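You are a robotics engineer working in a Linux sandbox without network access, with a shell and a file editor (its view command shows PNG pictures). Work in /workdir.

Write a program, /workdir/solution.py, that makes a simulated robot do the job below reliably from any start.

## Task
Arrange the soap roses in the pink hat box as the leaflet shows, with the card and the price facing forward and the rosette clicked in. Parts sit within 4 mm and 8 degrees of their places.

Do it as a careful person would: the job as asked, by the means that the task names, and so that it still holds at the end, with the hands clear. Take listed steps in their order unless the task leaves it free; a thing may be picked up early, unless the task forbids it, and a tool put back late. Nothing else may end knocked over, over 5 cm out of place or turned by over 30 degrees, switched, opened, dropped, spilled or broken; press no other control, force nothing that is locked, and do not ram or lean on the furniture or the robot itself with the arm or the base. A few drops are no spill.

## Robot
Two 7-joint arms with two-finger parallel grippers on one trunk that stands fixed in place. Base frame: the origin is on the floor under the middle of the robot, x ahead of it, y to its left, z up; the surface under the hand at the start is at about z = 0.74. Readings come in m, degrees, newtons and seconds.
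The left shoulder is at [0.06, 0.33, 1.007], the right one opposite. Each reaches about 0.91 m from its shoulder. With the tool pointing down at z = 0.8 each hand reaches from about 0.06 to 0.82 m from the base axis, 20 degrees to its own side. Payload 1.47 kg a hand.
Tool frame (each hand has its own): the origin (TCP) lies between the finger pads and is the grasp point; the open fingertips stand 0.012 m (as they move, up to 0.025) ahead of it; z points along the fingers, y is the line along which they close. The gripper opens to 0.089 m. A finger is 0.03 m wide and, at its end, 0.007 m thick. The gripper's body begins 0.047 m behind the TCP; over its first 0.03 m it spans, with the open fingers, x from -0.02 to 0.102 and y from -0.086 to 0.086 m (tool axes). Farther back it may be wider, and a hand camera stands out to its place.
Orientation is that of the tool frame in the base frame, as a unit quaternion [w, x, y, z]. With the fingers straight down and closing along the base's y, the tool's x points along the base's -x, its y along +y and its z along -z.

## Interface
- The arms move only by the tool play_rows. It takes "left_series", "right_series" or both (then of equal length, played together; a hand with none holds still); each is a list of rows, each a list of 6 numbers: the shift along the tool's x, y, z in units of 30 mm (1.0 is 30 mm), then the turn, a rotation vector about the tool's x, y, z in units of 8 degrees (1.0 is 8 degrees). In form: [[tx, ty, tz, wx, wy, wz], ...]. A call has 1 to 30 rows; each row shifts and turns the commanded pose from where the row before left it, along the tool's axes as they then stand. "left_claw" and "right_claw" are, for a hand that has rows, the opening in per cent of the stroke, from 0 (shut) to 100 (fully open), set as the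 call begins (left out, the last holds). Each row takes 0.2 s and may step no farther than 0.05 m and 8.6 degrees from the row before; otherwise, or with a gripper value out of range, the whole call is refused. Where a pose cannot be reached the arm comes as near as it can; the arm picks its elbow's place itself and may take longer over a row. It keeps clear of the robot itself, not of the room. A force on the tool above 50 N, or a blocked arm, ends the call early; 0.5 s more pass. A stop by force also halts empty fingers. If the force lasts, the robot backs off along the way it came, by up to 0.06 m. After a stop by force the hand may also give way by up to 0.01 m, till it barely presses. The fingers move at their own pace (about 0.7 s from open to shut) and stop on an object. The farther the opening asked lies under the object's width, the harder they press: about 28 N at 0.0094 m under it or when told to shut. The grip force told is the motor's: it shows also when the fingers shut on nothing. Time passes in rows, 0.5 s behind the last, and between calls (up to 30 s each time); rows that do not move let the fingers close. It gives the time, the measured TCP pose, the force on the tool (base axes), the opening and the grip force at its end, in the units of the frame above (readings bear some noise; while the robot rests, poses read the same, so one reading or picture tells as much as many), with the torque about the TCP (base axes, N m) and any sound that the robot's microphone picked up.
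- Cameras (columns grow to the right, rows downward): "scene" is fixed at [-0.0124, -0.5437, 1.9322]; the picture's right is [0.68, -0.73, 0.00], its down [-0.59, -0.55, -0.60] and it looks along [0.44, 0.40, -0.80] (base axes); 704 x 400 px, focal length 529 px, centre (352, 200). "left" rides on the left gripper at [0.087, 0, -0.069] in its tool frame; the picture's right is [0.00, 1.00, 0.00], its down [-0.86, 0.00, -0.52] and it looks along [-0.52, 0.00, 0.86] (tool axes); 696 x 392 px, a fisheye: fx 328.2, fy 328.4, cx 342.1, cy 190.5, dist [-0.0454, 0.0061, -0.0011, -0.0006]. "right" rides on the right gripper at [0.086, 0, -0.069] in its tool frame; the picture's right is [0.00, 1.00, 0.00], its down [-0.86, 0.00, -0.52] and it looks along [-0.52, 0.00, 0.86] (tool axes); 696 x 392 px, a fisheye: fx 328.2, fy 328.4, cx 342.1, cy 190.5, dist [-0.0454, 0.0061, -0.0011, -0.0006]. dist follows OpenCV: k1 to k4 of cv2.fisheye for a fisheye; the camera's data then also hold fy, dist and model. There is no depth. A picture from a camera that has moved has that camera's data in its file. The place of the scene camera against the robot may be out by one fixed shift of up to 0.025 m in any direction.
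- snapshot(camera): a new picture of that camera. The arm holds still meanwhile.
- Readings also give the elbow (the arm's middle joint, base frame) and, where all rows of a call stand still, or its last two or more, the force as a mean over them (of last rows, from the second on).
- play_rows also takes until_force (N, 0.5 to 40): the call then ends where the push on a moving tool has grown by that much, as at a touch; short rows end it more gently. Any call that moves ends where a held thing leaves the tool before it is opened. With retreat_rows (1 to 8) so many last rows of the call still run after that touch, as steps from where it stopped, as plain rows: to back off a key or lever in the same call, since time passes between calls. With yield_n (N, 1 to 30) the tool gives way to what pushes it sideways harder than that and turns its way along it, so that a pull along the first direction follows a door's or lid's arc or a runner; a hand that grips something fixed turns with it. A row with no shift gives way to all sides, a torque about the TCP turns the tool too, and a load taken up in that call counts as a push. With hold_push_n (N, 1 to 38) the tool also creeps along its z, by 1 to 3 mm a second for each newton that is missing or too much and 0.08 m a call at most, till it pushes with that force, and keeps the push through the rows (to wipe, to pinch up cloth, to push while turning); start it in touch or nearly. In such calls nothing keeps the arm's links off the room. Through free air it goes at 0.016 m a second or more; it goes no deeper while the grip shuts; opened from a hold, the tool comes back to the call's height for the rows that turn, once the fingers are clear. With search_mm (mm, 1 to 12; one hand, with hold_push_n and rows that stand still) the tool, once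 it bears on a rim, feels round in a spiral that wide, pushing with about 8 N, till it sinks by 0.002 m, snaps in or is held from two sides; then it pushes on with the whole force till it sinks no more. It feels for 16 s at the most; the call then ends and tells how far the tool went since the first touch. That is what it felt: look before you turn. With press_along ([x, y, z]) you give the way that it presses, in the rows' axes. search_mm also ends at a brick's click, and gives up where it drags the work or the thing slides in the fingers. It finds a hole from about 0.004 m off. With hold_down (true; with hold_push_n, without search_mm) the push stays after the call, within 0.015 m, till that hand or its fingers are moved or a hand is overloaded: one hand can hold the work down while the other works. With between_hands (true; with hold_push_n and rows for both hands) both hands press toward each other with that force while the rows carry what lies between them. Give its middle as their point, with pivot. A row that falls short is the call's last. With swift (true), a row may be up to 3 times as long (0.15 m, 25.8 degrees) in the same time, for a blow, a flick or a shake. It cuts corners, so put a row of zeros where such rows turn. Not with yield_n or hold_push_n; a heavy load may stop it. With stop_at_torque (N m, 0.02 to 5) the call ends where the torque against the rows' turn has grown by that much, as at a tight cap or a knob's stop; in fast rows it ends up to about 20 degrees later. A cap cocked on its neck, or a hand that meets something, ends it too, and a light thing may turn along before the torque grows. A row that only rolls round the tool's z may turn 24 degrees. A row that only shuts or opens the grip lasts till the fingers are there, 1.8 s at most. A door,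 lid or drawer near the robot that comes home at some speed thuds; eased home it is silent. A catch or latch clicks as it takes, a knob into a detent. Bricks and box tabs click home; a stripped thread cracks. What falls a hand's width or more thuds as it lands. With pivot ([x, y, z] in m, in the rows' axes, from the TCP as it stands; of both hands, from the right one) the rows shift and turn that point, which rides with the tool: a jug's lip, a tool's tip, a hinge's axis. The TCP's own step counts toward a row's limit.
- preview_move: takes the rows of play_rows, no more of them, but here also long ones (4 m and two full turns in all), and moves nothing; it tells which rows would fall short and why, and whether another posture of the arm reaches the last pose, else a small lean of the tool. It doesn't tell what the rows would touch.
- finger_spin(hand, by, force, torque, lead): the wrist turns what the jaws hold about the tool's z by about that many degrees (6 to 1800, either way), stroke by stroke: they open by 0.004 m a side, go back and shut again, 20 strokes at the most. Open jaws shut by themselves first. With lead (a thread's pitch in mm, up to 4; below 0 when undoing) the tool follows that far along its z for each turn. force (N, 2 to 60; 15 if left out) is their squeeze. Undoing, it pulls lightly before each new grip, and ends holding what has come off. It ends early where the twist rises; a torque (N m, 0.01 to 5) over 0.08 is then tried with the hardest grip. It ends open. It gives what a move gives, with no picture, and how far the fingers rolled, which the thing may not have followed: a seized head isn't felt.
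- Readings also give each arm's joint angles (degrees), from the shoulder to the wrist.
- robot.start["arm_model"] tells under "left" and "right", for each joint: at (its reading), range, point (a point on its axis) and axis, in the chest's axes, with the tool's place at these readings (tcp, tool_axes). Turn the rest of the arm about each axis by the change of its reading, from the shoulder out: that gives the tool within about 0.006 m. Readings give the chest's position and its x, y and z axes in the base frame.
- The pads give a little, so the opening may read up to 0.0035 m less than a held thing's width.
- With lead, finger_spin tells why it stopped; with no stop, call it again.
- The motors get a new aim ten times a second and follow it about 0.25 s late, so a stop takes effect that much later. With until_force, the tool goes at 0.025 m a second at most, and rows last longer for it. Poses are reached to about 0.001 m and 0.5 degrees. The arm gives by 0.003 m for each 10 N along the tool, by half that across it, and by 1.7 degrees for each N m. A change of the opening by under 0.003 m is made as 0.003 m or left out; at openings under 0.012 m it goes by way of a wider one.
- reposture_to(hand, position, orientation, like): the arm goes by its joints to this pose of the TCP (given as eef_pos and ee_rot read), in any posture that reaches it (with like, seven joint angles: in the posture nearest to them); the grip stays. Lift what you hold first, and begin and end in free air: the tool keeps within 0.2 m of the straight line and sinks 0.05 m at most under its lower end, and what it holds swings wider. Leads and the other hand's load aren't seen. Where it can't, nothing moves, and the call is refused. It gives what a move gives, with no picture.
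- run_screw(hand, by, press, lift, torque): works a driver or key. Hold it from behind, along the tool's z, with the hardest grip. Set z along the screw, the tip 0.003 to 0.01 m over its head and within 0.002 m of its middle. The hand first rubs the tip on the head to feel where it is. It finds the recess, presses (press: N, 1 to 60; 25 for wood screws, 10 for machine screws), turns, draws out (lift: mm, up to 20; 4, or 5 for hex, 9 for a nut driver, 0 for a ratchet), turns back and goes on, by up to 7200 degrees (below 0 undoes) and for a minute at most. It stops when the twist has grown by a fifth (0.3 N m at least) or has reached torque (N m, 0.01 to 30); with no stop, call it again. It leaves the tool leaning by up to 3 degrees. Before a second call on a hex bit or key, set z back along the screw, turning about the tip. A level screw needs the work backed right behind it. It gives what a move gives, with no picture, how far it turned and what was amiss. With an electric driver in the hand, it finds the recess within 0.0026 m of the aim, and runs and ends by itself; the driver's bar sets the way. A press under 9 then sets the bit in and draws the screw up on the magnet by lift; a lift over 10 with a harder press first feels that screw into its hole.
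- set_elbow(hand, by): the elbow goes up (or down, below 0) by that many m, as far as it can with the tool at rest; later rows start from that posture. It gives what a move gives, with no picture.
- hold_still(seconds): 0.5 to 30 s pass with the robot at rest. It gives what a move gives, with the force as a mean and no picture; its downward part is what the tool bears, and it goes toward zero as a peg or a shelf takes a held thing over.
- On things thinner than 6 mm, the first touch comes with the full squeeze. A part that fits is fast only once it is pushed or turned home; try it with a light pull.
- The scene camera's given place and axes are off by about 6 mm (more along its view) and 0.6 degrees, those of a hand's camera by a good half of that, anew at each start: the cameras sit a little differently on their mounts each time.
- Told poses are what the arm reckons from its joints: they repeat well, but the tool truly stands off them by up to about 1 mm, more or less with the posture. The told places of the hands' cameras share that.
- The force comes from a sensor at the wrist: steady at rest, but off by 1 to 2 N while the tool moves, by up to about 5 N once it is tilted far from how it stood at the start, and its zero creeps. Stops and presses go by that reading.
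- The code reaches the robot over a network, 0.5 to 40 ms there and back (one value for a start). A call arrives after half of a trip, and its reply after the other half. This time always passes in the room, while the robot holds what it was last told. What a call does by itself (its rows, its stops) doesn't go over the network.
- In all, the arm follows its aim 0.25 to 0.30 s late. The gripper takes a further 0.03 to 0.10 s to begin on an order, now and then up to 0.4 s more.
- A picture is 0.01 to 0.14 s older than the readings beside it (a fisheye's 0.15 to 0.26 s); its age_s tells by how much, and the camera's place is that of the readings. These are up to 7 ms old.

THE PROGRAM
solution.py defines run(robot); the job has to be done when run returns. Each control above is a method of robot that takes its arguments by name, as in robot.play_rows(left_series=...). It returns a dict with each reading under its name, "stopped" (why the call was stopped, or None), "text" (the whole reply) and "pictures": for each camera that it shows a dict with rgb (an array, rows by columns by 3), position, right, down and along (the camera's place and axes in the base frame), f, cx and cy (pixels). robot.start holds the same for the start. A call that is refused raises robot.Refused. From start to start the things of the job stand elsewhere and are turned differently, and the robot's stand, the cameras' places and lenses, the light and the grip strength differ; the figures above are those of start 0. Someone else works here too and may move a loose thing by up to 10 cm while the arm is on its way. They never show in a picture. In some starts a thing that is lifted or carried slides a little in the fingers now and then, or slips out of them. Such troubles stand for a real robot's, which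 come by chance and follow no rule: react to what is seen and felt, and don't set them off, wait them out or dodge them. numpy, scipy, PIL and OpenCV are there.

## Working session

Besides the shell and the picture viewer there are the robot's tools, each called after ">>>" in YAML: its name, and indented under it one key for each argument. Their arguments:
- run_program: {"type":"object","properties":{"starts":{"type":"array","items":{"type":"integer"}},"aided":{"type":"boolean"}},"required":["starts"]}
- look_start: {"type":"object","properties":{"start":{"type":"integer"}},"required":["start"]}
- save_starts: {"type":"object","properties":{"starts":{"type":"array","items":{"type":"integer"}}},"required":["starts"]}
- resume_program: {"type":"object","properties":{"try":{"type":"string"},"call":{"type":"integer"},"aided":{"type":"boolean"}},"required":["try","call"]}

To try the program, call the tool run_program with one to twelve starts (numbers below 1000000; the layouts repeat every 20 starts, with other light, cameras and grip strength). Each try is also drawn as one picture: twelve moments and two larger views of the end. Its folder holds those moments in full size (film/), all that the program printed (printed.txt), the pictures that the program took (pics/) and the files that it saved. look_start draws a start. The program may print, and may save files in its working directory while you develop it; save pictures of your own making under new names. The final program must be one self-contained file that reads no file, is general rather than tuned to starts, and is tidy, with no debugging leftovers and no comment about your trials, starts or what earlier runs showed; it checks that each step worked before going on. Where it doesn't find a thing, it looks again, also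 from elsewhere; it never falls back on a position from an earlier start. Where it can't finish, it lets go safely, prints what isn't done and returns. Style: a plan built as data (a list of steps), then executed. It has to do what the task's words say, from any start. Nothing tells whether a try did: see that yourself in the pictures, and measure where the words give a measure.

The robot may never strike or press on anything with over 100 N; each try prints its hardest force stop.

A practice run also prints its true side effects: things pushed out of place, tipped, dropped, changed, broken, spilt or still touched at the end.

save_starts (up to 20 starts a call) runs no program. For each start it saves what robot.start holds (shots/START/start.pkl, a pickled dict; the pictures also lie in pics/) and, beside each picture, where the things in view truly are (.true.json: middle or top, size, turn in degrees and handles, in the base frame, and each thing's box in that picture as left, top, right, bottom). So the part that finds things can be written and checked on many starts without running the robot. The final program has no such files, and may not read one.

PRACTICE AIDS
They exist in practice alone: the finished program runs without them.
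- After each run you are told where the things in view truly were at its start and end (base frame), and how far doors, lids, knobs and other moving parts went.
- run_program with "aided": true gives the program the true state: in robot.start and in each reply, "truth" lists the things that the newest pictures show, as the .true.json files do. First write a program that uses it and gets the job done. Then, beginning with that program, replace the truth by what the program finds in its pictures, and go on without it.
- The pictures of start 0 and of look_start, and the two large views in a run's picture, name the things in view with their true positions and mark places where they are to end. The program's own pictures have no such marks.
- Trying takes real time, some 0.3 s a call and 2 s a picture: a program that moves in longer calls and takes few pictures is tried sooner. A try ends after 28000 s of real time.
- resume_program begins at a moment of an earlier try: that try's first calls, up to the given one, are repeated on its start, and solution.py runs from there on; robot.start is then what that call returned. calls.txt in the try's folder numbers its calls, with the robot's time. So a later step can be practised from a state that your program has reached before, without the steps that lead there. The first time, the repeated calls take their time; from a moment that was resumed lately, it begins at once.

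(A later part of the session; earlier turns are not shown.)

```bash
cd /workdir && sed -n 278,432p src/70_job.py; cat src/90_plan.py
```

```text
                ways = [(lasts[arm], 4 * troubles + (0 if thing.upright else 5))]
                if not thing.upright:
                    ways += [(grip, 4 * troubles + 1 + lasts[arm.other].costs.min()) for grip in FIRST_GRIPS.get(thing.kind, [])]
                    ways += [(grip, 2 * troubles + 10) for grip in ASIDE_GRIPS.get(thing.kind, [])]
                for grip, more in ways:
                    if more < min([np.inf] + [plan.cost for plan in plans]) and (move := self.plan_take(arm, thing, grip)):
                        plans.append(Transfer(thing, arm, grip, move, move.cost + more))
            if any(plan.cost < 5 for plan in plans):
                break
        return min(plans, key=lambda plan: plan.cost, default=None)

    # ---- picking up

    def side_views(self, arm, thing, move, count):
        """Pictures from beside the line of sight that the hand will have when it hovers over the thing."""
        hover = move.poses[0]
        sight = unit(thing.at - carry(hover, CAMERA[:3, 3]))
        wishes = [sight + side * 0.8 * hover[:3, 1] for side in (1, -1)]
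        return [arm.view(thing.at, some, move, [thing]) for some in ([wishes] if count == 1 else [wishes[:1], wishes[1:]])]

    def close_on(self, arm, thing, grip):
        """Goes in to the measured thing and shuts the fingers."""
        move = arm.attain(lambda: self.plan_take(arm, thing, grip), f'grip the {thing.name}')
        arm.claw(grip.opened)
        if arm.slide(move.poses[2], guard=4) > 0.003 and arm.slide(move.poses[2], guard=4) > 0.003:
            arm.slide(move.poses[0])
            arm.barred.append(move.poses[0])
            raise Mishap(f'the fingers met something at the {thing.name}')
        arm.claw(grip.shut)
        if not grip.feels[0] < arm.width < grip.feels[1]:
            arm.claw(grip.opened)
            arm.slide(move.poses[0])
            raise Mishap(f'the fingers missed the {thing.name}')
        if grip.sits is not None:
            thing.pose = arm.pose @ inverse(grip.sits[move.option % len(grip.sits)])
        arm.hold(thing, grip)
        return move

    def pick_up(self, arm, thing, grip, move):
        """Measures the thing from the side and from above, grips it and lifts it."""
        arm.other.park()
        pictures = self.side_views(arm, thing, move, 1 if thing.kind == 'rose' else 2)
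        if thing.kind == 'rosette' and not thing.upright:
            self.orient(thing, pictures)
        arm.attain(lambda: self.plan_take(arm, thing, grip), f'grip the {thing.name}')
        arm.claw(grip.opened)
        self.locate(thing, pictures + [arm.look()])
        arm.slide(self.close_on(arm, thing, grip).poses[3])

    def fetch(self, place):
        """Gets a thing for the place into a hand that can put it in."""
        if not self.holder:
            things = [thing for thing in self.scene.things if place.takes(thing) and not thing.place]
            if not things:
                raise Mishap('it is not in sight')
            things.sort(key=lambda thing: (not thing.upright, norm(thing.at - self.box.at)))
            if place.kind in SHEETS and not things[0].upright:
                self.slide_out(things[0])
            plan = self.plan_transfer(place, things)
            if plan is None and place.kind in ASIDE_GRIPS and not things[-1].upright:
                self.shove(min((thing for thing in things if not thing.upright), key=self.troubles_with))
                raise Mishap('it lay where no grip gets at it and was pushed aside')
            if plan is None:
                raise Mishap('no hand can bring it there')
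            self.troubles.append(plan.thing.at.copy())
            self.pick_up(plan.arm, plan.thing, plan.grip, plan.move)
            self.troubles.pop()
            if any(plan.grip is grip for grip in ASIDE_GRIPS.get(place.kind, [])):
                self.set_down(plan.arm)
                raise Mishap(f'the {plan.thing.name} lay badly and was moved to a free spot')
        if self.holder.load.held != LAST_GRIPS[place.kind].part:
            self.hand_over(self.holder, self.last_grip(self.holder.other, place))
        return self.holder

    def plan_offer(self, giver, grip):
        """Where the giver holds its thing out aslant, so that the other hand can take it from above."""
        held = inverse(giver.held_at)
        options = grid([0.39, 0.45], [0.08, 0.2, -0.02], [0.94, 1.0], [50, 70], [0, -30, 30], [0, -30, 30])
        poses = np.array([frame([x, y * giver.side, z], axes(turn(Z, swing) @ turn(X, slope * giver.side) @ -Z, -Z)
                                @ turn(Z, roll - azimuth(held[:3, 2]))) for x, y, z, slope, swing, roll in options])
        costs = np.abs(options - options[0]) @ [4, 4, 6, 0.01, 0.015, 0.015]
        costs += 2 * (norm((poses[:, :3, 3] - self.box.at)[:, :2]) < BOX_RADIUS + 0.05)
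        paths = np.stack([poses @ held, poses @ held @ frame(-0.06 * Z)], 1)
        for _ in range(10):
            offer = giver.choose(paths, costs, [(giver.balls(), 0.03), (giver.balls(), 0.015)])
            if offer is None:
                break
            with giver.as_if(offer):
                move = self.plan_take(giver.other, giver.load, grip)
            if move:
                return offer
            costs += 3 * np.exp(-(apart(poses, poses[offer.option]) / 25) ** 2)
        return None

    def hand_over(self, giver, grip):
        thing, taker = giver.load, giver.other
        taker.park()
        offer = giver.attain(lambda: self.plan_offer(giver, grip), f'hold out the {thing.name}')
        wishes = [0.7 * side * giver.pose[:3, 1] - Z for side in (1, -1)]
        pictures = [taker.view(thing.solids[0].pose[:3, 3], wishes, self.plan_take(taker, thing, grip), [thing])]
        if thing.kind == 'rosette':
            taker.attain(lambda: self.plan_take(taker, thing, grip), f'take the {thing.name}')
            taker.claw(grip.opened)
            pictures.append(taker.look())
        elif Sight(thing.coats, pictures, thing.pose).match(thing.pose).min() < 0.75:
            # The rose may have slid or swung in the fingers.
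            pictures.append(taker.view(thing.solids[0].pose[:3, 3], wishes, self.plan_take(taker, thing, grip), [thing], unlike=pictures[0]))
            sight = Sight(replace(thing, held='', pose=np.eye(4)).coats, pictures, thing.pose, margin=0.035)
            thing.pose = sight.fit(thing.pose, np.array(HELD_SLACK['stem']) * [4, 1, 4, 1, 7, 1], giver.pads)
        self.locate(thing, pictures)
        self.close_on(taker, thing, grip)
        giver.let_go()
        giver.slide(offer.poses[1])
        giver.park()

    # ---- putting in

    def inspect(self, arm, swing):
        """Two pictures of the held thing that the other hand's camera takes from the side."""
        kind, front = arm.load.kind, self.box.pose[:3, 0]
        target = carry(arm.load.pose, (0.06 if kind == 'card' else 0.02) * Z)
        if kind == 'price':
            # White paper shows best with the foam behind it.
            wishes = [turn(Z, swing / 3 + by * arm.side) @ -front - 0.95 * Z for by in (35, -35, 145, -145)]
            pictures = [arm.other.view(target, wishes[:1])]
            pictures.append(arm.other.view(target, wishes, unlike=pictures[0]))
        else:
            sides = [side * unit(arm.pose[:3, 1] * [1, 1, 0]) for side in (1, -1)]
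            firsts = ring(1, 12) if kind != 'rosette' and not swing else [turn(Z, swing + by) @ side for side in sides for by in (-25, 25)]
            pictures = [arm.other.view(target, np.array(firsts) - 0.45 * Z)]
            first = unit((target - pictures[0].eye) * [1, 1, 0])
            pictures.append(arm.other.view(target, [turn(Z, by) @ first - 0.45 * Z for by in (-90, -75, 75, 90)], unlike=pictures[0]))
        arm.other.park()
        return pictures

    def feel_in(self, arm, place, tool):
        """Lowers the held thing to where the tool has it seated, unless it comes to bear on the opening's rim."""
        seating = place.seating
        arm.slide(shifted(tool, (seating.meets + 0.005) * Z), guard=4)
        arm.aim, unloaded = arm.pose, arm.force
        arm.probe(shifted(tool, seating.inside * Z), guard=seating.force)
        if arm.touched or (arm.force - unloaded)[2] > 2:
            arm.slide(shifted(tool, (seating.meets + 0.005) * Z))
            return False
        short = arm.probe(shifted(tool, seating.drop * Z))
        if short > 0.003 - min(seating.drop, 0):
            arm.probe(shifted(arm.aim, -short * Z), guard=7)
        if seating.rest:
            arm.probe(shifted(arm.aim, -seating.rest * unit(self.seat_of(place)[:3, 2] * [1, 1, 0])))
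        return True

    def seat(self, arm, place):
        """Lowers the held thing into its place and lets go. What gives in the fingers is measured anew after a miss."""
        thing, searched = arm.load, False
        for attempt, swing in enumerate((0, 35, -35, 0)):
# ---------------------------------------------------------------- the plan

TRIES, MOST_MISHAPS = 6, 30


@dataclass(eq=False)
class Step:
    """Stages are taken in their order; within a stage a step that fails is put off behind the others."""
    stage: int
    name: str
    action: object
    place: Place = None


def far_first(places):
    return sorted(enumerate(places, 1), key=lambda numbered: numbered[1].pose[0, 3])


PLAN = [
    Step(0, 'look over the bench', Job.survey),
    Step(1, 'turn the box to the front', Job.face_box),
    Step(2, 'riser on the key', Job.put, ON_KEY),
    Step(3, 'rosette in its socket', Job.put, IN_SOCKET),
    Step(4, 'rosette clicked in', Job.click_in),
    Step(5, 'price in its pocket', Job.put, IN_POCKET),
    *[Step(6, f'{place.colour} rose in outer hole {k}', Job.put, place) for k, place in far_first(IN_FOAM)],
    *[Step(7, f'red rose in inner hole {k}', Job.put, place) for k, place in far_first(IN_RISER)],
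    Step(8, 'card in the tube', Job.put, IN_TUBE),
    Step(9, 'hands clear', Job.finish),
]


def run(robot):
    job = Job(robot, [step.place for step in PLAN if step.place])
    finished, failures, shaken = set(), Counter(), False

    def is_done(step):
        return job.filling(step.place) if step.place else step in finished

    def is_due(step):
        if step.action == Job.survey or step.action == Job.finish:
            return failures[step] < TRIES
        has_base = job.box and (not step.place or step.place.base == 'box' or job.seated_riser)
        return has_base and failures[step] < TRIES and failures.total() < MOST_MISHAPS

    def urgency(step):
        in_hand = job.holder and step.place and step.place.takes(job.holder.load)
        return step.stage, not in_hand, failures[step]

    while due := [step for step in PLAN if not is_done(step) and is_due(step)]:
        step = min(due, key=urgency)
        try:
            if shaken and step.action not in (Job.survey, Job.finish):
                job.recover(step.place)
            step.action(job, *[step.place] if step.place else [])
            finished.add(step)
            shaken = False
        except Exception as mishap:
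            print(f'{step.name}: {mishap}')
            failures[step] += 1
            shaken = True
    for step in PLAN:
        if not is_done(step):
            print('not done:', step.name)
```

```bash
cd /workdir && cat src/60_grips.py; cat src/15_const.py
```

```text
# ---------------------------------------------------------------- grips and places

@dataclass
class Grip:
    """A way to hold a thing. The holds are tool poses in its frame; a roll turns them about its z axis.

    Where the pads turn the thing as they shut, sits gives the holds that it ends in.
    """
    holds: np.ndarray
    costs: np.ndarray
    rolls: np.ndarray
    part: str
    opened: float
    shut: float
    feels: tuple
    loose: float
    sits: np.ndarray = None


def grip(part, way, points, depths, flips, leans, rolls, twists=None, **openings):
    """The fingers come this way and reach so deep beyond one of the points; later choices cost more."""
    sits, holds, costs = [], [], []
    for (i, point), (j, depth), (k, flip), lean in itertools.product(enumerate(points), enumerate(depths), enumerate(flips), leans):
        for twist in twists or [0]:
            sits.append(frame(point, way @ turn(Z, flip) @ turn(Y, lean)) @ frame((depth - reach(openings['shut'])) * Z))
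            holds.append(sits[-1] @ frame(R=turn(Z, twist)))
            costs.append(0.4 * (i + j) + 0.1 * min(k, 1) + (lean / 22) ** 2 + abs(twist) / 7)
    return Grip(np.array(holds), np.array(costs), rolls, part, sits=twists and np.array(sits), **openings)


BY_KEY = grip('key', axes(-Z, Y), [[0.0017, 0, 0.0025]], [0], [0, 180], [0, -15, 15], spins(5),
              opened=0.05, shut=0.0, feels=(0.028, 0.038), loose=0.05)
# The rosette's post as it stands in the socket, between the corners of the fingers, which pass between its disc and the box.
BY_POST = grip('post', turn(Y, -15), [[-0.0095, 0, -0.002]], [0], [0, 180], [0], spins(1),
               opened=0.02, shut=0.0, feels=(0.004, 0.013), loose=0.02)

# The grips by which things are put in.
LAST_GRIPS = {
    'riser': grip('tube', axes(-Z, X), [0.008 * Z], [0], [0], [0, -15, 15], spins(24),
                  opened=0.036, shut=0.009, feels=(0.0096, 0.019), loose=0.036),
    'rose': grip('head', np.eye(3), [-0.023 * Z], [0], [0], [0, -10, 10, -20, 20, -30, 30, -40, 40], spins(24),
                 opened=0.056, shut=0.033, feels=(0.036, 0.046), loose=0.048),
    'rosette': grip('rim', np.eye(3), [[0.025, 0, -0.0055]], [0.009], [180, 0], [0, -10, 10], spins(1),
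                    opened=0.058, shut=0.024, feels=(0.025, 0.05), loose=0.058),
    'price': grip('plate', axes(Z, Y), [0.001 * Z], [0, -0.004, -0.007], [0, 180], [0, -15, 15], spins(1),
                  opened=0.016, shut=0.0, feels=(0.0006, 0.005), loose=0.012),
    'card': grip('faces', axes(Z, Y), [-0.002 * Z], [0, -0.005, -0.009], [0, 180], [0, -15, 15, -30, 30], spins(1),
                 opened=0.016, shut=0.0, feels=(0.0006, 0.005), loose=0.012),
}

# The grips by which lying things are picked up for the other hand; the twisted ones serve where room is short.
FIRST_GRIPS = {
    'rose': [grip('stem', axes(-X, Z), [0.021 * Z, 0.028 * Z], [0.009, 0.006, 0.0035], [0, 180], [0, -15, 15, -30, 30], spins(24), [0],
                  opened=0.016, shut=0.0, feels=(0.002, 0.009), loose=0.024),
             grip('stem', axes(-X, Z), [0.026 * Z], [0.006, 0.0035], [0, 180], [0, -15, 15], spins(24), [-20, 20, -40, 40],
                  opened=0.04, shut=0.0, feels=(0.002, 0.009), loose=0.024)],
    'rosette': [grip('post', axes(X, Z), [0.003 * Z], [0.011, 0.007], [0, 180], [0, -15, 15, -30, 30], spins(30)[[0, 1, -1]], [0],
                     opened=0.026, shut=0.0, feels=(0.004, 0.013), loose=0.022),
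                grip('post', axes(X, Z), [0.003 * Z], [0.008], [0, 180], [0, -15, 15], spins(18)[[0, 1, -1]], [-20, 20, -40, 40],
                     opened=0.046, shut=0.0, feels=(0.004, 0.013), loose=0.022)],
}

# The grips by which a thing that lies badly is moved to a free spot.
ASIDE_GRIPS = {
    'rose': [grip('cheeks', axes(-X, Z), [-0.023 * Z], [0.005], [0, 180], [0, -15, 15, -30, 30], spins(24),
                  opened=0.052, shut=0.033, feels=(0.035, 0.046), loose=0.052),
             grip('tip', axes(-Z, X), [0.03 * Z], [0.006], [0], [0, -20, 20, -40, 40], spins(24),
                  opened=0.02, shut=0.0, feels=(0.002, 0.009), loose=0.02)],
    'rosette': [grip('edge', axes(X, Z), [[0.023, 0, -0.0055]], [0.004, 0.001], range(0, 360, 15), [0, -20, 20], spins(1),
                     opened=0.06, shut=0.024, feels=(0.025, 0.05), loose=0.06)],
}

# A sheet that lies flat is pressed on with the lowest corners of the fingertips: the tool's poses about the point pressed.
PRESS_WIDTH, PRESS_LEANS = 0.02, np.array([0, -15, 15, -30, 30, -45, 45])
PRESSES = np.concatenate([spins(12) @ frame(R=axes(-Z, X) @ turn(Y, lean)) @ frame([0.015 * np.sign(lean), 0, -reach(PRESS_WIDTH)])
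                          for lean in PRESS_LEANS])
PRESS_POINTS = {'price': 0.016 * Z, 'card': 0.011 * Z}


@dataclass
class Seating:
    """Heights over its seat at which a thing hovers, meets its opening, is surely in and is let go.

    It fits in so many turns. With rest, it is moved so far the way it leans, to lie against its hole's rim.
    Its opening is felt for within the given distance and with the given force.
    """
    hover: float
    meets: float
    inside: float
    drop: float
    turns: int = 1
    rest: float = 0.0
    search: float = 0.0026
    force: float = 6.0


@dataclass(eq=False)
class Place:
    """Where a thing belongs, in the frame of the box or of the riser."""
    kind: str
    base: str
    pose: np.ndarray
    seating: Seating
    colour: str = ''

    def takes(self, thing):
        return (thing.kind, thing.colour) == (self.kind, self.colour)


def standing(point):
    return frame(point, axes(-Z, X))


def leaning(hole, depth, slope):
    """A rose in this hole. It leans outward a little, which leaves room for its neighbours."""
    up = unit(Z + slope * unit(hole))
    return frame(hole - depth * Z + 0.041 * up, axes(-up, X))


ON_KEY = Place('riser', 'box', frame(RISER_HEIGHT * Z), Seating(0.06, 0.010, 0.013, 0.006, 5))
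IN_SOCKET = Place('rosette', 'box', standing(SOCKET + 0.006 * Z), Seating(0.07, 0.017, 0.007, 0.002))
IN_POCKET = Place('price', 'box', standing(POCKET + 0.035 * Z), Seating(0.07, 0.023, 0.010, -0.002, search=0.0016, force=4.0))
IN_FOAM = [Place('rose', 'box', leaning(hole, 0.024, 0.06), Seating(0.10, 0.024, 0.017, 0.010, 24), ('pink', 'cream')[k % 2])
           for k, hole in enumerate(OUTER_HOLES)]
IN_RISER = [Place('rose', 'riser', leaning(hole, 0.018, 0.08), Seating(0.10, 0.018, 0.010, -0.005, 24, 0.002), 'red')
            for hole in INNER_HOLES]
IN_TUBE = Place('card', 'riser', standing(0.097 * Z), Seating(0.10, 0.030, 0.015, -0.003))
# ---------------------------------------------------------------- the things' measures (m)

TABLE, RACKS = 0.74, 0.034

# The box's frame: origin in the middle of the foam's top, x to the box's front, z up.
FOAM = TABLE + 0.070
BOX_RADIUS, RIM = 0.0985, 0.012
OUTER_HOLES = ring(0.0775, 10)
KEY_TOP = 0.010
SOCKET = np.array([0.1048, -0.0397, 0.006])
POCKET = np.array([0.1000, 0.0467, 0.006])
POCKET_TOP = POCKET + grid([-0.003, 0.003], [-0.01, 0, 0.01, 0.016], [0])

# The riser's frame: origin in the middle of its top, x to one of its holes.
RISER_RADIUS, RISER_HEIGHT, TUBE = 0.0515, 0.028, 0.030
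INNER_HOLES = ring(0.037, 5)

STROKE = 0.089
CAMERA = frame([0.0865, 0, -0.069], axes([-0.517, 0, 0.856], Y))


def reach(width):
    """How far the fingertips stand ahead of the TCP at this opening."""
    return np.sqrt(0.055 ** 2 - (width / 2 - 0.009) ** 2) - 0.030


def finger_blocks(width):
    """Both fingers as blocks in the tool frame, each given by its ranges in x, y and z."""
    pad, tip = width / 2, reach(width)
    one = [[(-0.016, 0.016), (pad, pad + 0.007), (tip - 0.012, tip)],
           [(-0.016, 0.016), (pad, pad + 0.013), (tip - 0.043, tip - 0.012)],
           [(-0.011, 0.011), (pad, pad + 0.027), (tip - 0.058, tip - 0.040)],
           [(-0.009, 0.009), (0.01, max(pad + 0.045, 0.07)), (-0.062, tip - 0.055)]]
    return one + [[x, (-y[1], -y[0]), z] for x, y, z in one]
```

```bash
cd /workdir && cat src/50_arm.py; cat src/40_scene.py
```

```text
# ---------------------------------------------------------------- the arms

class Mishap(Exception):
    """Something went wrong that looking again and another try may mend."""


class NoWay(Mishap):
    """An arm cannot get to a pose."""


def gripper_balls(width):
    pad, tip = width / 2, reach(width)
    finger = np.r_[balls(0.0035, [-0.0125, -0.004, 0.004, 0.0125], [pad + 0.0035], [tip - 0.0035, tip - 0.011]),
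                   balls(0.0065, [-0.0095, 0, 0.0095], [pad + 0.0065], tip - np.array([0.018, 0.028, 0.038])),
                   balls(0.012, [0], [pad + 0.014], [tip - 0.05]), balls(0.012, [0], [pad + 0.04], [tip - 0.07])]
    return np.r_[finger, finger * [1, -1, 1, 1], balls(0.028, [0], [-0.028, 0, 0.028], [-0.075]),
                 balls(0.022, [0.055, 0.092], [0], [-0.08]), balls(0.025, [-0.038], [0], [-0.1]),
                 balls(0.043, [0], [0], [-0.12, -0.16, -0.2, -0.24])]


@cache
def vantages():
    """Directions to look along, and for each the tool's pose with the camera at the origin."""
    ways = np.concatenate([unit(ring(np.sin(a), n, -np.cos(a))) for a, n in zip(np.radians([0, 17, 33, 48, 63, 80]), [1, 6, 12, 12, 12, 12])])
    aimed = frame(R=turn(X, -10)) @ inverse(CAMERA)
    return np.repeat(ways, 12, 0), np.concatenate([frame(R=axes(way, Y + 0.1 * X)) @ spins(12) @ aimed for way in ways])


def slants(count):
    """Turns of the tool with its fingers along each of so many of the steepest of those directions."""
    return np.concatenate([frame(R=axes(way, Y + 0.1 * X)) @ spins(12) for way in vantages()[0][:12 * count:12]])


@dataclass
class Move:
    """A way for the tool: its poses, the joint angles at the first, how awkward it is and which option it was."""
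    poses: np.ndarray
    q: np.ndarray
    cost: float
    option: int


class Arm:
    def __init__(self, robot, name, scene):
        self.robot, self.name, self.scene = robot, name, scene
        self.side = 1 if name == 'left' else -1
        self.kinematics = Kinematics(robot.start['arm_model'][name], np.array(robot.start['chest position']))
        self.camera = Camera()
        self.other = self.load = self.held_at = self.grip = None
        self.heard, self.touched, self.barred, self.trail = '', False, [], []
        self.read(robot.start)
        self.aim, self.asked = self.pose, STROKE
        self.rest = frame([0.3, 0.44 * self.side, 1.08], axes(-Z, X))
        # The robot's own parts that may be in the way: its platform, the camera's pole and the other arm's column.
        self.trunk = [block((-0.5, 0.16), (-0.46, 0.46), (0, TABLE)), Solid(frame([-0.09, 0, 1.3]), (0.12, 0.7)),
                      Solid(frame([0.06, -0.33 * self.side, 0.9]), (0.17, 0.2))]

    @property
    def pads(self):
        return self.pose @ frame((reach(self.width) - 0.008) * Z)

    def read(self, reply):
        w, *v = reply[self.name + '_ee_rot']
        self.pose = frame(reply[self.name + '_eef_pos'] + self.camera.shift, Rotation.from_quat([*v, w]).as_matrix())
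        self.q = np.radians(reply[self.name + '_joint angles'])
        self.width, self.force = reply[self.name + '_grip_width'], np.array(reply[self.name + '_wrist_force'])
        self.heard += str(reply.get('heard') or '')
        if self.load:
            self.load.pose = self.pose @ self.held_at

    def correct(self, shift):
        """From now on this much is added to the arm's told positions."""
        self.aim = self.pose = shifted(self.pose, shift - self.camera.shift)
        self.camera.shift = shift

    def note(self, reply):
        """Takes in the reply to a call; gives why the call was stopped, if it was."""
        stopped = reply.get('stopped') or ''
        for arm in (self.other, self):
            arm.read(reply)
        for arm in (self, self.other):
            if arm.load and ('left the tool' in stopped or arm.width < arm.grip.feels[0]):
                self.aim = self.pose
                raise Mishap(f'the {arm.lose().name} slipped out of the fingers')
        return stopped

    @contextmanager
    def as_if(self, move):
        """Lets plans be made as if the arm stood where the move begins."""
        def stand(pose, q):
            self.pose, self.q, self.load.pose = pose, q, pose @ self.held_at

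        real = self.pose, self.q
        stand(move.poses[0], move.q)
        yield
        stand(*real)

    def hold(self, thing, grip):
        self.load, self.grip, self.held_at, thing.held = thing, grip, inverse(self.pose) @ thing.pose, grip.part

    def lose(self):
        thing, self.load = self.load, None
        thing.held = ''
        self.scene.forget(thing)
        return thing

    # ---- clearance

    def balls(self):
        """Spheres that fill the gripper and its load, in the tool frame."""
        load = [part.balls(self.held_at) for part in SOLIDS[self.load.kind]] if self.load else []
        return np.concatenate([gripper_balls(self.width), *load])

    def links(self, q):
        """Points in the elbow's housing and along the forearm."""
        _, directions, joints = self.kinematics.forward(q)
        share = np.linspace(0, 1, 7)[:, None]
        elbow = joints[:, None, 3] + directions[:, None, 3] * [[-0.055], [0.055]]
        return np.concatenate([joints[:, None, 2], elbow, joints[:, None, 3] * (1 - share) + joints[:, None, 4] * share, joints[:, None, 6]], 1)

    def distance(self, points, ignore=()):
        """How far the points are from the bench's things, the trunk and the other arm."""
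        flat, other = points.reshape(-1, 3), self.other
        spheres = np.r_[carry_balls(other.pose, gripper_balls(other.width)), np.c_[other.links(other.q[None])[0], [0.055] * 11]]
        gaps = self.scene.distance(flat, (*ignore, self.load))
        near = np.flatnonzero(flat[:, 0] < 0.3)
        gaps[near] = np.min([gaps[near]] + [part.distance(flat[near]) for part in self.trunk], 0)
        near = np.flatnonzero(cdist(flat, spheres[::8, :3]).min(1) < (0 if other in ignore else 0.25))
        gaps[near] = np.minimum(gaps[near], (cdist(flat[near], spheres[:, :3]) - spheres[:, 3]).min(1, initial=1))
        return gaps.reshape(points.shape[:-1])

    def clearance(self, poses, spheres, ignore=()):
        """The room round the spheres at each pose; the gripper's bulk also stays above the wooden racks."""
        points = carry(poses, spheres[:, :3])
        over_racks = np.where((spheres[:, 2] < -0.03) & (points[..., 0] > 0.22), points[..., 2] - TABLE - RACKS, np.inf)
        return (np.minimum(self.distance(points, ignore), over_racks) - spheres[:, 3]).min(1)

    def link_clearance(self, q, ignore=()):
        return self.distance(self.links(q), ignore).min(1) - 0.05

    # ---- planning

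    def choose(self, paths, costs, needs, near=None, ignore=()):
        """The least awkward of the paths that the arm can follow; needs gives each pose's spheres and least clearance."""
        near = self.q if near is None else near
        for pose in self.barred:
            costs = costs + 5 * ((norm(paths[:, 0, :3, 3] - pose[:3, 3]) < 0.04) & (apart(paths[:, 0], pose) < 25))
        order = np.argsort(costs)[:min(700, np.isfinite(costs).sum())]
        if not len(order):
            return None
        room = np.min([self.clearance(paths[order, k], spheres, ignore) - least for k, (spheres, least) in enumerate(needs)], 0)
        costs = costs.copy()
        costs[order] += 1.5 * ramp(room, 0.008, 0)
        order = sorted(order[room > 0], key=costs.__getitem__)
        best = None
        for batch in (order[k:k + 60] for k in range(0, len(order), 60)):
            if best and best.cost < costs[batch[0]] + 0.6:
                break
            first, reached = self.kinematics.solve(paths[batch, 0])
            batch, first = np.array(batch)[reached], first[reached]
            if not len(batch):
                continue
            q, strain = first, 0
            for poses in paths[batch].swapaxes(0, 1):
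                q, reached = self.kinematics.follow(poses, q, steps=8)
                ends = ramp(np.minimum(q - self.kinematics.low, self.kinematics.high - q), 0.3, 0).sum(1)
                strain = np.maximum(strain, np.where(reached & (self.link_clearance(q, ignore) > 0.005), ends, np.inf))
            total = costs[batch] + strain + 0.15 * np.abs(first - near).max(1) + 0.3 * np.abs(first[:, 2])
            k = total.argmin()
            if total[k] < (best.cost if best else np.inf):
                best = Move(paths[batch[k]], first[k], total[k], batch[k])
        return best

    def sweep(self, start, end):
        """The joint angles and the tool's poses on the straight way between two postures."""
        q = np.linspace(start, end, 3 + int(np.abs(end - start).max() / 0.06))
        return q, self.kinematics.forward(q)[0]

    def route(self, goal):
        """The shortest list of postures that leads to the goal through free air."""
        spheres = self.balls()

        def room(start, end):
            q, poses = self.sweep(start, end)
            return np.minimum(self.clearance(poses, spheres), self.link_clearance(q) + 0.01)

        def above(q):
            pose = self.kinematics.forward(q[None])[0][0]
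            back = unit((self.kinematics.shoulder - pose[:3, 3]) * [1, 1, 0])
            away = unit((pose[:3, 3] - self.other.pose[:3, 3]) * [1, 1, 0])
            lifts = [0.06 * Z, 0.14 * Z, 0.08 * Z + 0.06 * back, 0.16 * Z + 0.12 * back, -0.1 * pose[:3, 2],
                     0.1 * self.side * Y, 0.08 * away + 0.02 * Z]
            raised, reached = self.kinematics.follow(np.array([shifted(pose, lift) for lift in lifts]), np.tile(q, (len(lifts), 1)))
            return [[]] + [[q] for q in raised[reached]]

        least = min(0.018, room(self.q, self.q)[0] - 0.001, room(goal, goal)[0] - 0.001)
        if room(self.q, goal).min() > least:
            return [goal]
        between = self.kinematics.solve([shifted(self.rest, [0.05, -self.side * y, 0.04]) for y in (0, 0.2)])[0]
        between[:, 6] = (self.q[6] + goal[6]) / 2
        ways = [[self.q, *a, *b, *c, goal] for a, b, c in itertools.product(above(self.q), [[], *between[:, None]], above(goal))]
        ways += [[self.q, *self.trail[:k + 1], goal] for k in range(len(self.trail))]
        clear = {}
        for way in sorted(ways[1:], key=lambda way: (norm(np.diff(way, axis=0)) + 0.2).sum()):
            for leg in zip(way, way[1:]):
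                key = np.r_[leg].tobytes()
                if key not in clear:
                    clear[key] = room(*leg).min() > least
                if not clear[key]:
                    break
            else:
                return way[1:]
        return None

    # ---- moving

    def play(self, poses, guard=None, **options):
        """Takes the tool through the poses, a row each and till a touch if guarded; gives why it was stopped, if it was."""
        for part in np.array_split(poses, -(-len(poses) // 30)):
            steps = inverse(np.r_[[self.aim], part[:-1]]) @ part
            rows = np.c_[steps[:, :3, 3] / 0.03, np.degrees(Rotation.from_matrix(steps[:, :3, :3]).as_rotvec()) / 8]
            options |= {'until_force': guard} if guard else {}
            stopped = self.note(self.robot.play_rows(**{self.name + '_series': rows.tolist()}, **options))
            # Rows start from the commanded pose. The measured one stands for it, unless the tool may be pressing on something.
            self.aim = part[-1] if guard and not stopped else self.pose
            if stopped:
                break
        self.touched = bool(stopped)
        return stopped

    def reposture(self, pose, q):
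        x, y, z, w = Rotation.from_matrix(pose[:3, :3]).as_quat().tolist()
        stopped = self.note(self.robot.reposture_to(hand=self.name, position=(pose[:3, 3] - self.camera.shift).tolist(),
                                                    orientation=[w, x, y, z], like=np.degrees(q).tolist()))
        self.aim = self.pose
        return stopped

    def swing(self, goal, pose=None):
        """Goes straight by the joints, in short pieces and by rows where that is refused; tells whether it kept to that way."""
        self.trail = [self.q, *self.trail[:5]]
        q, poses = self.sweep(self.q, goal)
        rows = np.max([norm(np.diff(poses[:, :3, 3], axis=0)) / 0.04, apart(poses[1:], poses[:-1]) / 7,
                       np.abs(np.diff(q, axis=0)).max(1) / 0.12], 0)
        rows = np.r_[0, np.cumsum(rows + 1e-6)]
        shares = np.interp(np.linspace(0, rows[-1], 2 + int(rows[-1]))[1:], rows, np.linspace(0, 1, len(q)))
        q = self.q + shares[:, None] * (goal - self.q)
        poses = self.kinematics.forward(q)[0]
        poses[-1] = poses[-1] if pose is None else pose
        for piece in np.array_split(np.arange(len(q)), -(-len(q) // 11)):
            try:
                stopped = self.reposture(poses[piece[-1]], q[piece[-1]])
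            except self.robot.Refused:
                stopped = self.play(poses[piece])
            if stopped:
                raise Mishap(f'the {self.name} arm was stopped on its way: {stopped}')
            if np.abs(self.q - q[piece[-1]]).max() > 0.7 or norm(self.pose[:3, 3] - poses[piece[-1], :3, 3]) > 0.006:
                return False
        return apart(self.pose, poses[-1]) < 3

    def travel(self, move):
        """Takes the tool through free air to where the move begins."""
        pose = move.poses[0]
        if norm(pose[:3, 3] - self.aim[:3, 3]) < 0.025 and apart(pose, self.aim) < 15 and np.abs(move.q - self.q).max() < 1:
            self.slide(pose)
            return
        self.barred.append(pose)
        for _ in range(2):
            if not (way := self.route(move.q)):
                break
            if all(self.swing(q, pose if q is way[-1] else None) for q in way):
                self.barred.pop()
                return
        raise NoWay(f'the {self.name} arm found no free way')

    def attain(self, plan, purpose):
        """Goes to where the planned move begins; plans anew if there is no way to there."""
        for _ in range(6):
            if move := plan():
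                with suppress(NoWay):
                    self.travel(move)
                    return move
        raise Mishap(f'the {self.name} hand has no room to {purpose}')

    def go(self, pose):
        q, reached = self.kinematics.solve(pose)
        if not reached[0]:
            raise Mishap(f'the {self.name} arm cannot reach a pose')
        self.travel(Move(pose[None], q[0], 0, 0))

    def park(self):
        if norm(self.pose[:3, 3] - self.rest[:3, 3]) > 0.01:
            self.go(self.rest)

    def slide(self, target, guard=None, pace=0.025):
        """Moves the tool straight, so far a row and till a touch if guarded; gives how far short of the target it ends."""
        step = inverse(self.aim) @ target
        step = np.r_[step[:3, 3], Rotation.from_matrix(step[:3, :3]).as_rotvec()]
        count = min(1 + int(max(norm(step[:3]) / pace, np.degrees(norm(step[3:])) / 7)), 30)
        self.play(self.aim @ nudges(np.linspace(0, 1, count + 1)[1:, None] * step), guard)
        return norm(self.pose[:3, 3] - target[:3, 3])

    def probe(self, target, guard=5.0):
        """Slides so slowly that a touch does not shift the load in the fingers."""
        return self.slide(target, guard, pace=0.001)

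    def claw(self, width):
        if width != self.asked:
            self.asked = width
            self.note(self.robot.play_rows(**{self.name + '_series': [[0] * 6], self.name + '_claw': 100 * width / STROKE}))

    def let_go(self):
        thing, self.load = self.load, None
        if thing is not self.other.load:
            thing.held = ''
        if self.width > self.asked + 0.012:
            # A squeezed thing would jump if it were set free at once.
            self.claw(self.width - 0.004)
        self.claw(self.grip.loose)

    def look(self):
        self.note(self.robot.hold_still(seconds=0.5))
        return Picture(self.robot.snapshot(camera=self.name)['pictures'][self.name], self.camera, self.width)

    def view(self, target, wishes, like=None, ignore=(), distance=0.17, unlike=None):
        """A picture of the target, taken as nearly along one of the wished directions as may be, and unlike a given picture."""
        pose, q = (like.poses[0], like.q) if like else (self.pose, self.q)
        ways, tools = vantages()
        ranges = np.repeat([distance, distance + 0.05], len(ways))
        ways = np.r_[ways, ways]
        tools = shifted(np.r_[tools, tools], target - ranges[:, None] * ways)
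        hidden = self.distance(target - np.arange(0.035, 0.15, 0.012)[:, None] * ways[:, None], ignore).min(1)
        costs = (angle(ways[:, None], np.array(wishes)).min(1) / 22) ** 2 + apart(tools, pose) / 100 \
            + 10 * (ranges - distance) + 3 * ramp(hidden, 0.012, 0) + np.maximum(-tools[:, 0, 2], 0)
        if unlike:
            costs += 10 * ramp(angle(ways, target - unlike.eye), 42, 25)
        if norm(self.other.pose[:3, 3] - target) < 0.15:
            wrists = tools[:, 1, 3] - 0.2 * tools[:, 1, 2]
            costs += 4 * ramp(self.side * (wrists - target[1]), 0.1, -0.02)
        self.attain(lambda: self.choose(tools[:, None], costs, [(self.balls(), 0.015)], q), 'look')
        return self.look()
# ---------------------------------------------------------------- the bench

CELL, FAR = 0.006, 0.08


class Scene:
    """The known things, and the heights of all the rest on the bench."""

    def __init__(self):
        self.things, self.boards, self.wall, self.edge = [], [], 0.585, 0.0
        self.floor = table_grid(TABLE, CELL)
        self.set_heights(np.clip(1.8 * (self.floor[..., 0] - 0.76), 0.13, 0.3))

    def forget(self, thing):
        self.things = [other for other in self.things if other is not thing or other.kind == 'box']

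    def set_heights(self, heights):
        free = np.arange(68) * CELL >= (heights * (self.floor[..., 0] > 0.25))[..., None]
        self.field = ((ndimage.distance_transform_edt(free) - 0.5) * CELL).astype(np.float32)

    def learn_heights(self, pictures):
        """Finds the left wall and the front edge and carves away what shows bare table; tall things lean back like the leaflet."""
        ahead = np.arange(0.165, 0.26, 0.0005)
        light = vote(pictures, 'lit', grid(ahead, np.arange(-0.43, -0.15, 0.01), [TABLE])).reshape(len(ahead), -1).mean(1)
        self.edge = ahead[ndimage.gaussian_filter1d(light, 4, order=1).argmax()]
        across = np.arange(0.5, 0.7, 0.002)
        wood = vote(pictures, 'warm', grid(np.arange(0.3, 0.7, 0.02), across, [TABLE])).reshape(-1, len(across)).mean(0)
        self.wall = across[np.cumsum(wood - 0.5).argmax()]
        solid = emptiness(pictures, self.floor + 0.008 * Z) < 0.7
        for part in [part for thing in self.things for part in thing.solids]:
            solid &= part.distance(self.floor + (part.pose[2, 3] - TABLE) * Z) > 0.014
        solid &= (self.floor[..., 0] > 0.25) & (self.floor[..., 1] < self.wall - 0.03)
        solid = ndimage.binary_opening(solid, np.ones((3, 3)))
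        labels, count = ndimage.label(solid)
        heights = np.zeros(solid.shape)
        for z in np.arange(0.016, 0.2, 0.008):
            heights[solid] = z
            solid[solid] = emptiness(pictures, self.floor[solid] + z * Z) < 0.7
        heights = ndimage.grey_closing(np.minimum(heights, 0.11), 5)
        for label in np.unique(labels[solid]):
            if (solid & (labels == label)).sum() > 30:
                behind = np.cumsum(np.maximum.accumulate(labels == label, 0), 0) * CELL
                heights = np.maximum(heights, np.minimum(1.8 * behind, 0.3))
                if behind.any(0).sum() * CELL > 0.3:
                    slope = 1.8 * (behind.max(1, keepdims=True) + CELL)
                    heights = np.where(behind > 0, np.minimum(heights, slope), heights)
        self.set_heights(heights)

    def distance(self, points, ignore=()):
        """How far each point is from everything but the ignored things, as far as that is near."""
        cells = (points - self.floor[0, 0]).T / CELL
        gaps = np.min([ndimage.map_coordinates(self.field, cells, order=1, mode='nearest'),
                       np.maximum(points[:, 2] - TABLE, self.edge - points[:, 0]), self.wall - points[:, 1]], 0)
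        for part in self.boards + [part for thing in self.things if thing not in ignore for part in thing.solids]:
            near = np.flatnonzero(cdist(points, part.pose[None, :3, 3])[:, 0] < norm(np.array(part.half)) + FAR)
            gaps[near] = np.minimum(gaps[near], part.distance(points[near]))
        return gaps

    def level(self, point):
        """The height of the bench or of a board's plate under the point."""
        return TABLE + 0.008 * any(part.distance(np.r_[point[:2], TABLE]) < 0.005 for part in self.boards)

    def way(self, start, goal, ignore):
        """Points that lead from the start toward the goal, with as much room as may be from what rises over the start's level."""
        step, steps = 0.01, np.hypot(*np.mgrid[-1:2, -1:2])
        points = table_grid(start[2] + 0.03, step)
        free = self.distance(points.reshape(-1, 3), ignore).reshape(points.shape[:2]) > 0.026
        free &= (points[..., 0] > self.edge + 0.02) & (points[..., 1] > goal[1] - 0.04)
        toll = 20 * ramp(ndimage.distance_transform_edt(free) * step, 0.04, 0) ** 2
        rest = np.where(norm((points - goal)[..., :2]) < step, 0.0, 1e6)
        for _ in range(150):
            rest = np.minimum(rest, ndimage.grey_erosion(rest, structure=-steps) + toll)
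        way = [start]
        while norm((way[-1] - goal)[:2]) > 2 * step and len(way) < 100:
            gaps = norm((points - way[-1])[..., :2]) / step
            way.append(points.reshape(-1, 3)[np.where(gaps < 2.5, rest + 0.9 * gaps, np.inf).argmin()] - 0.03 * Z)
        return np.array([*way, np.r_[goal[:2], start[2]]])
```

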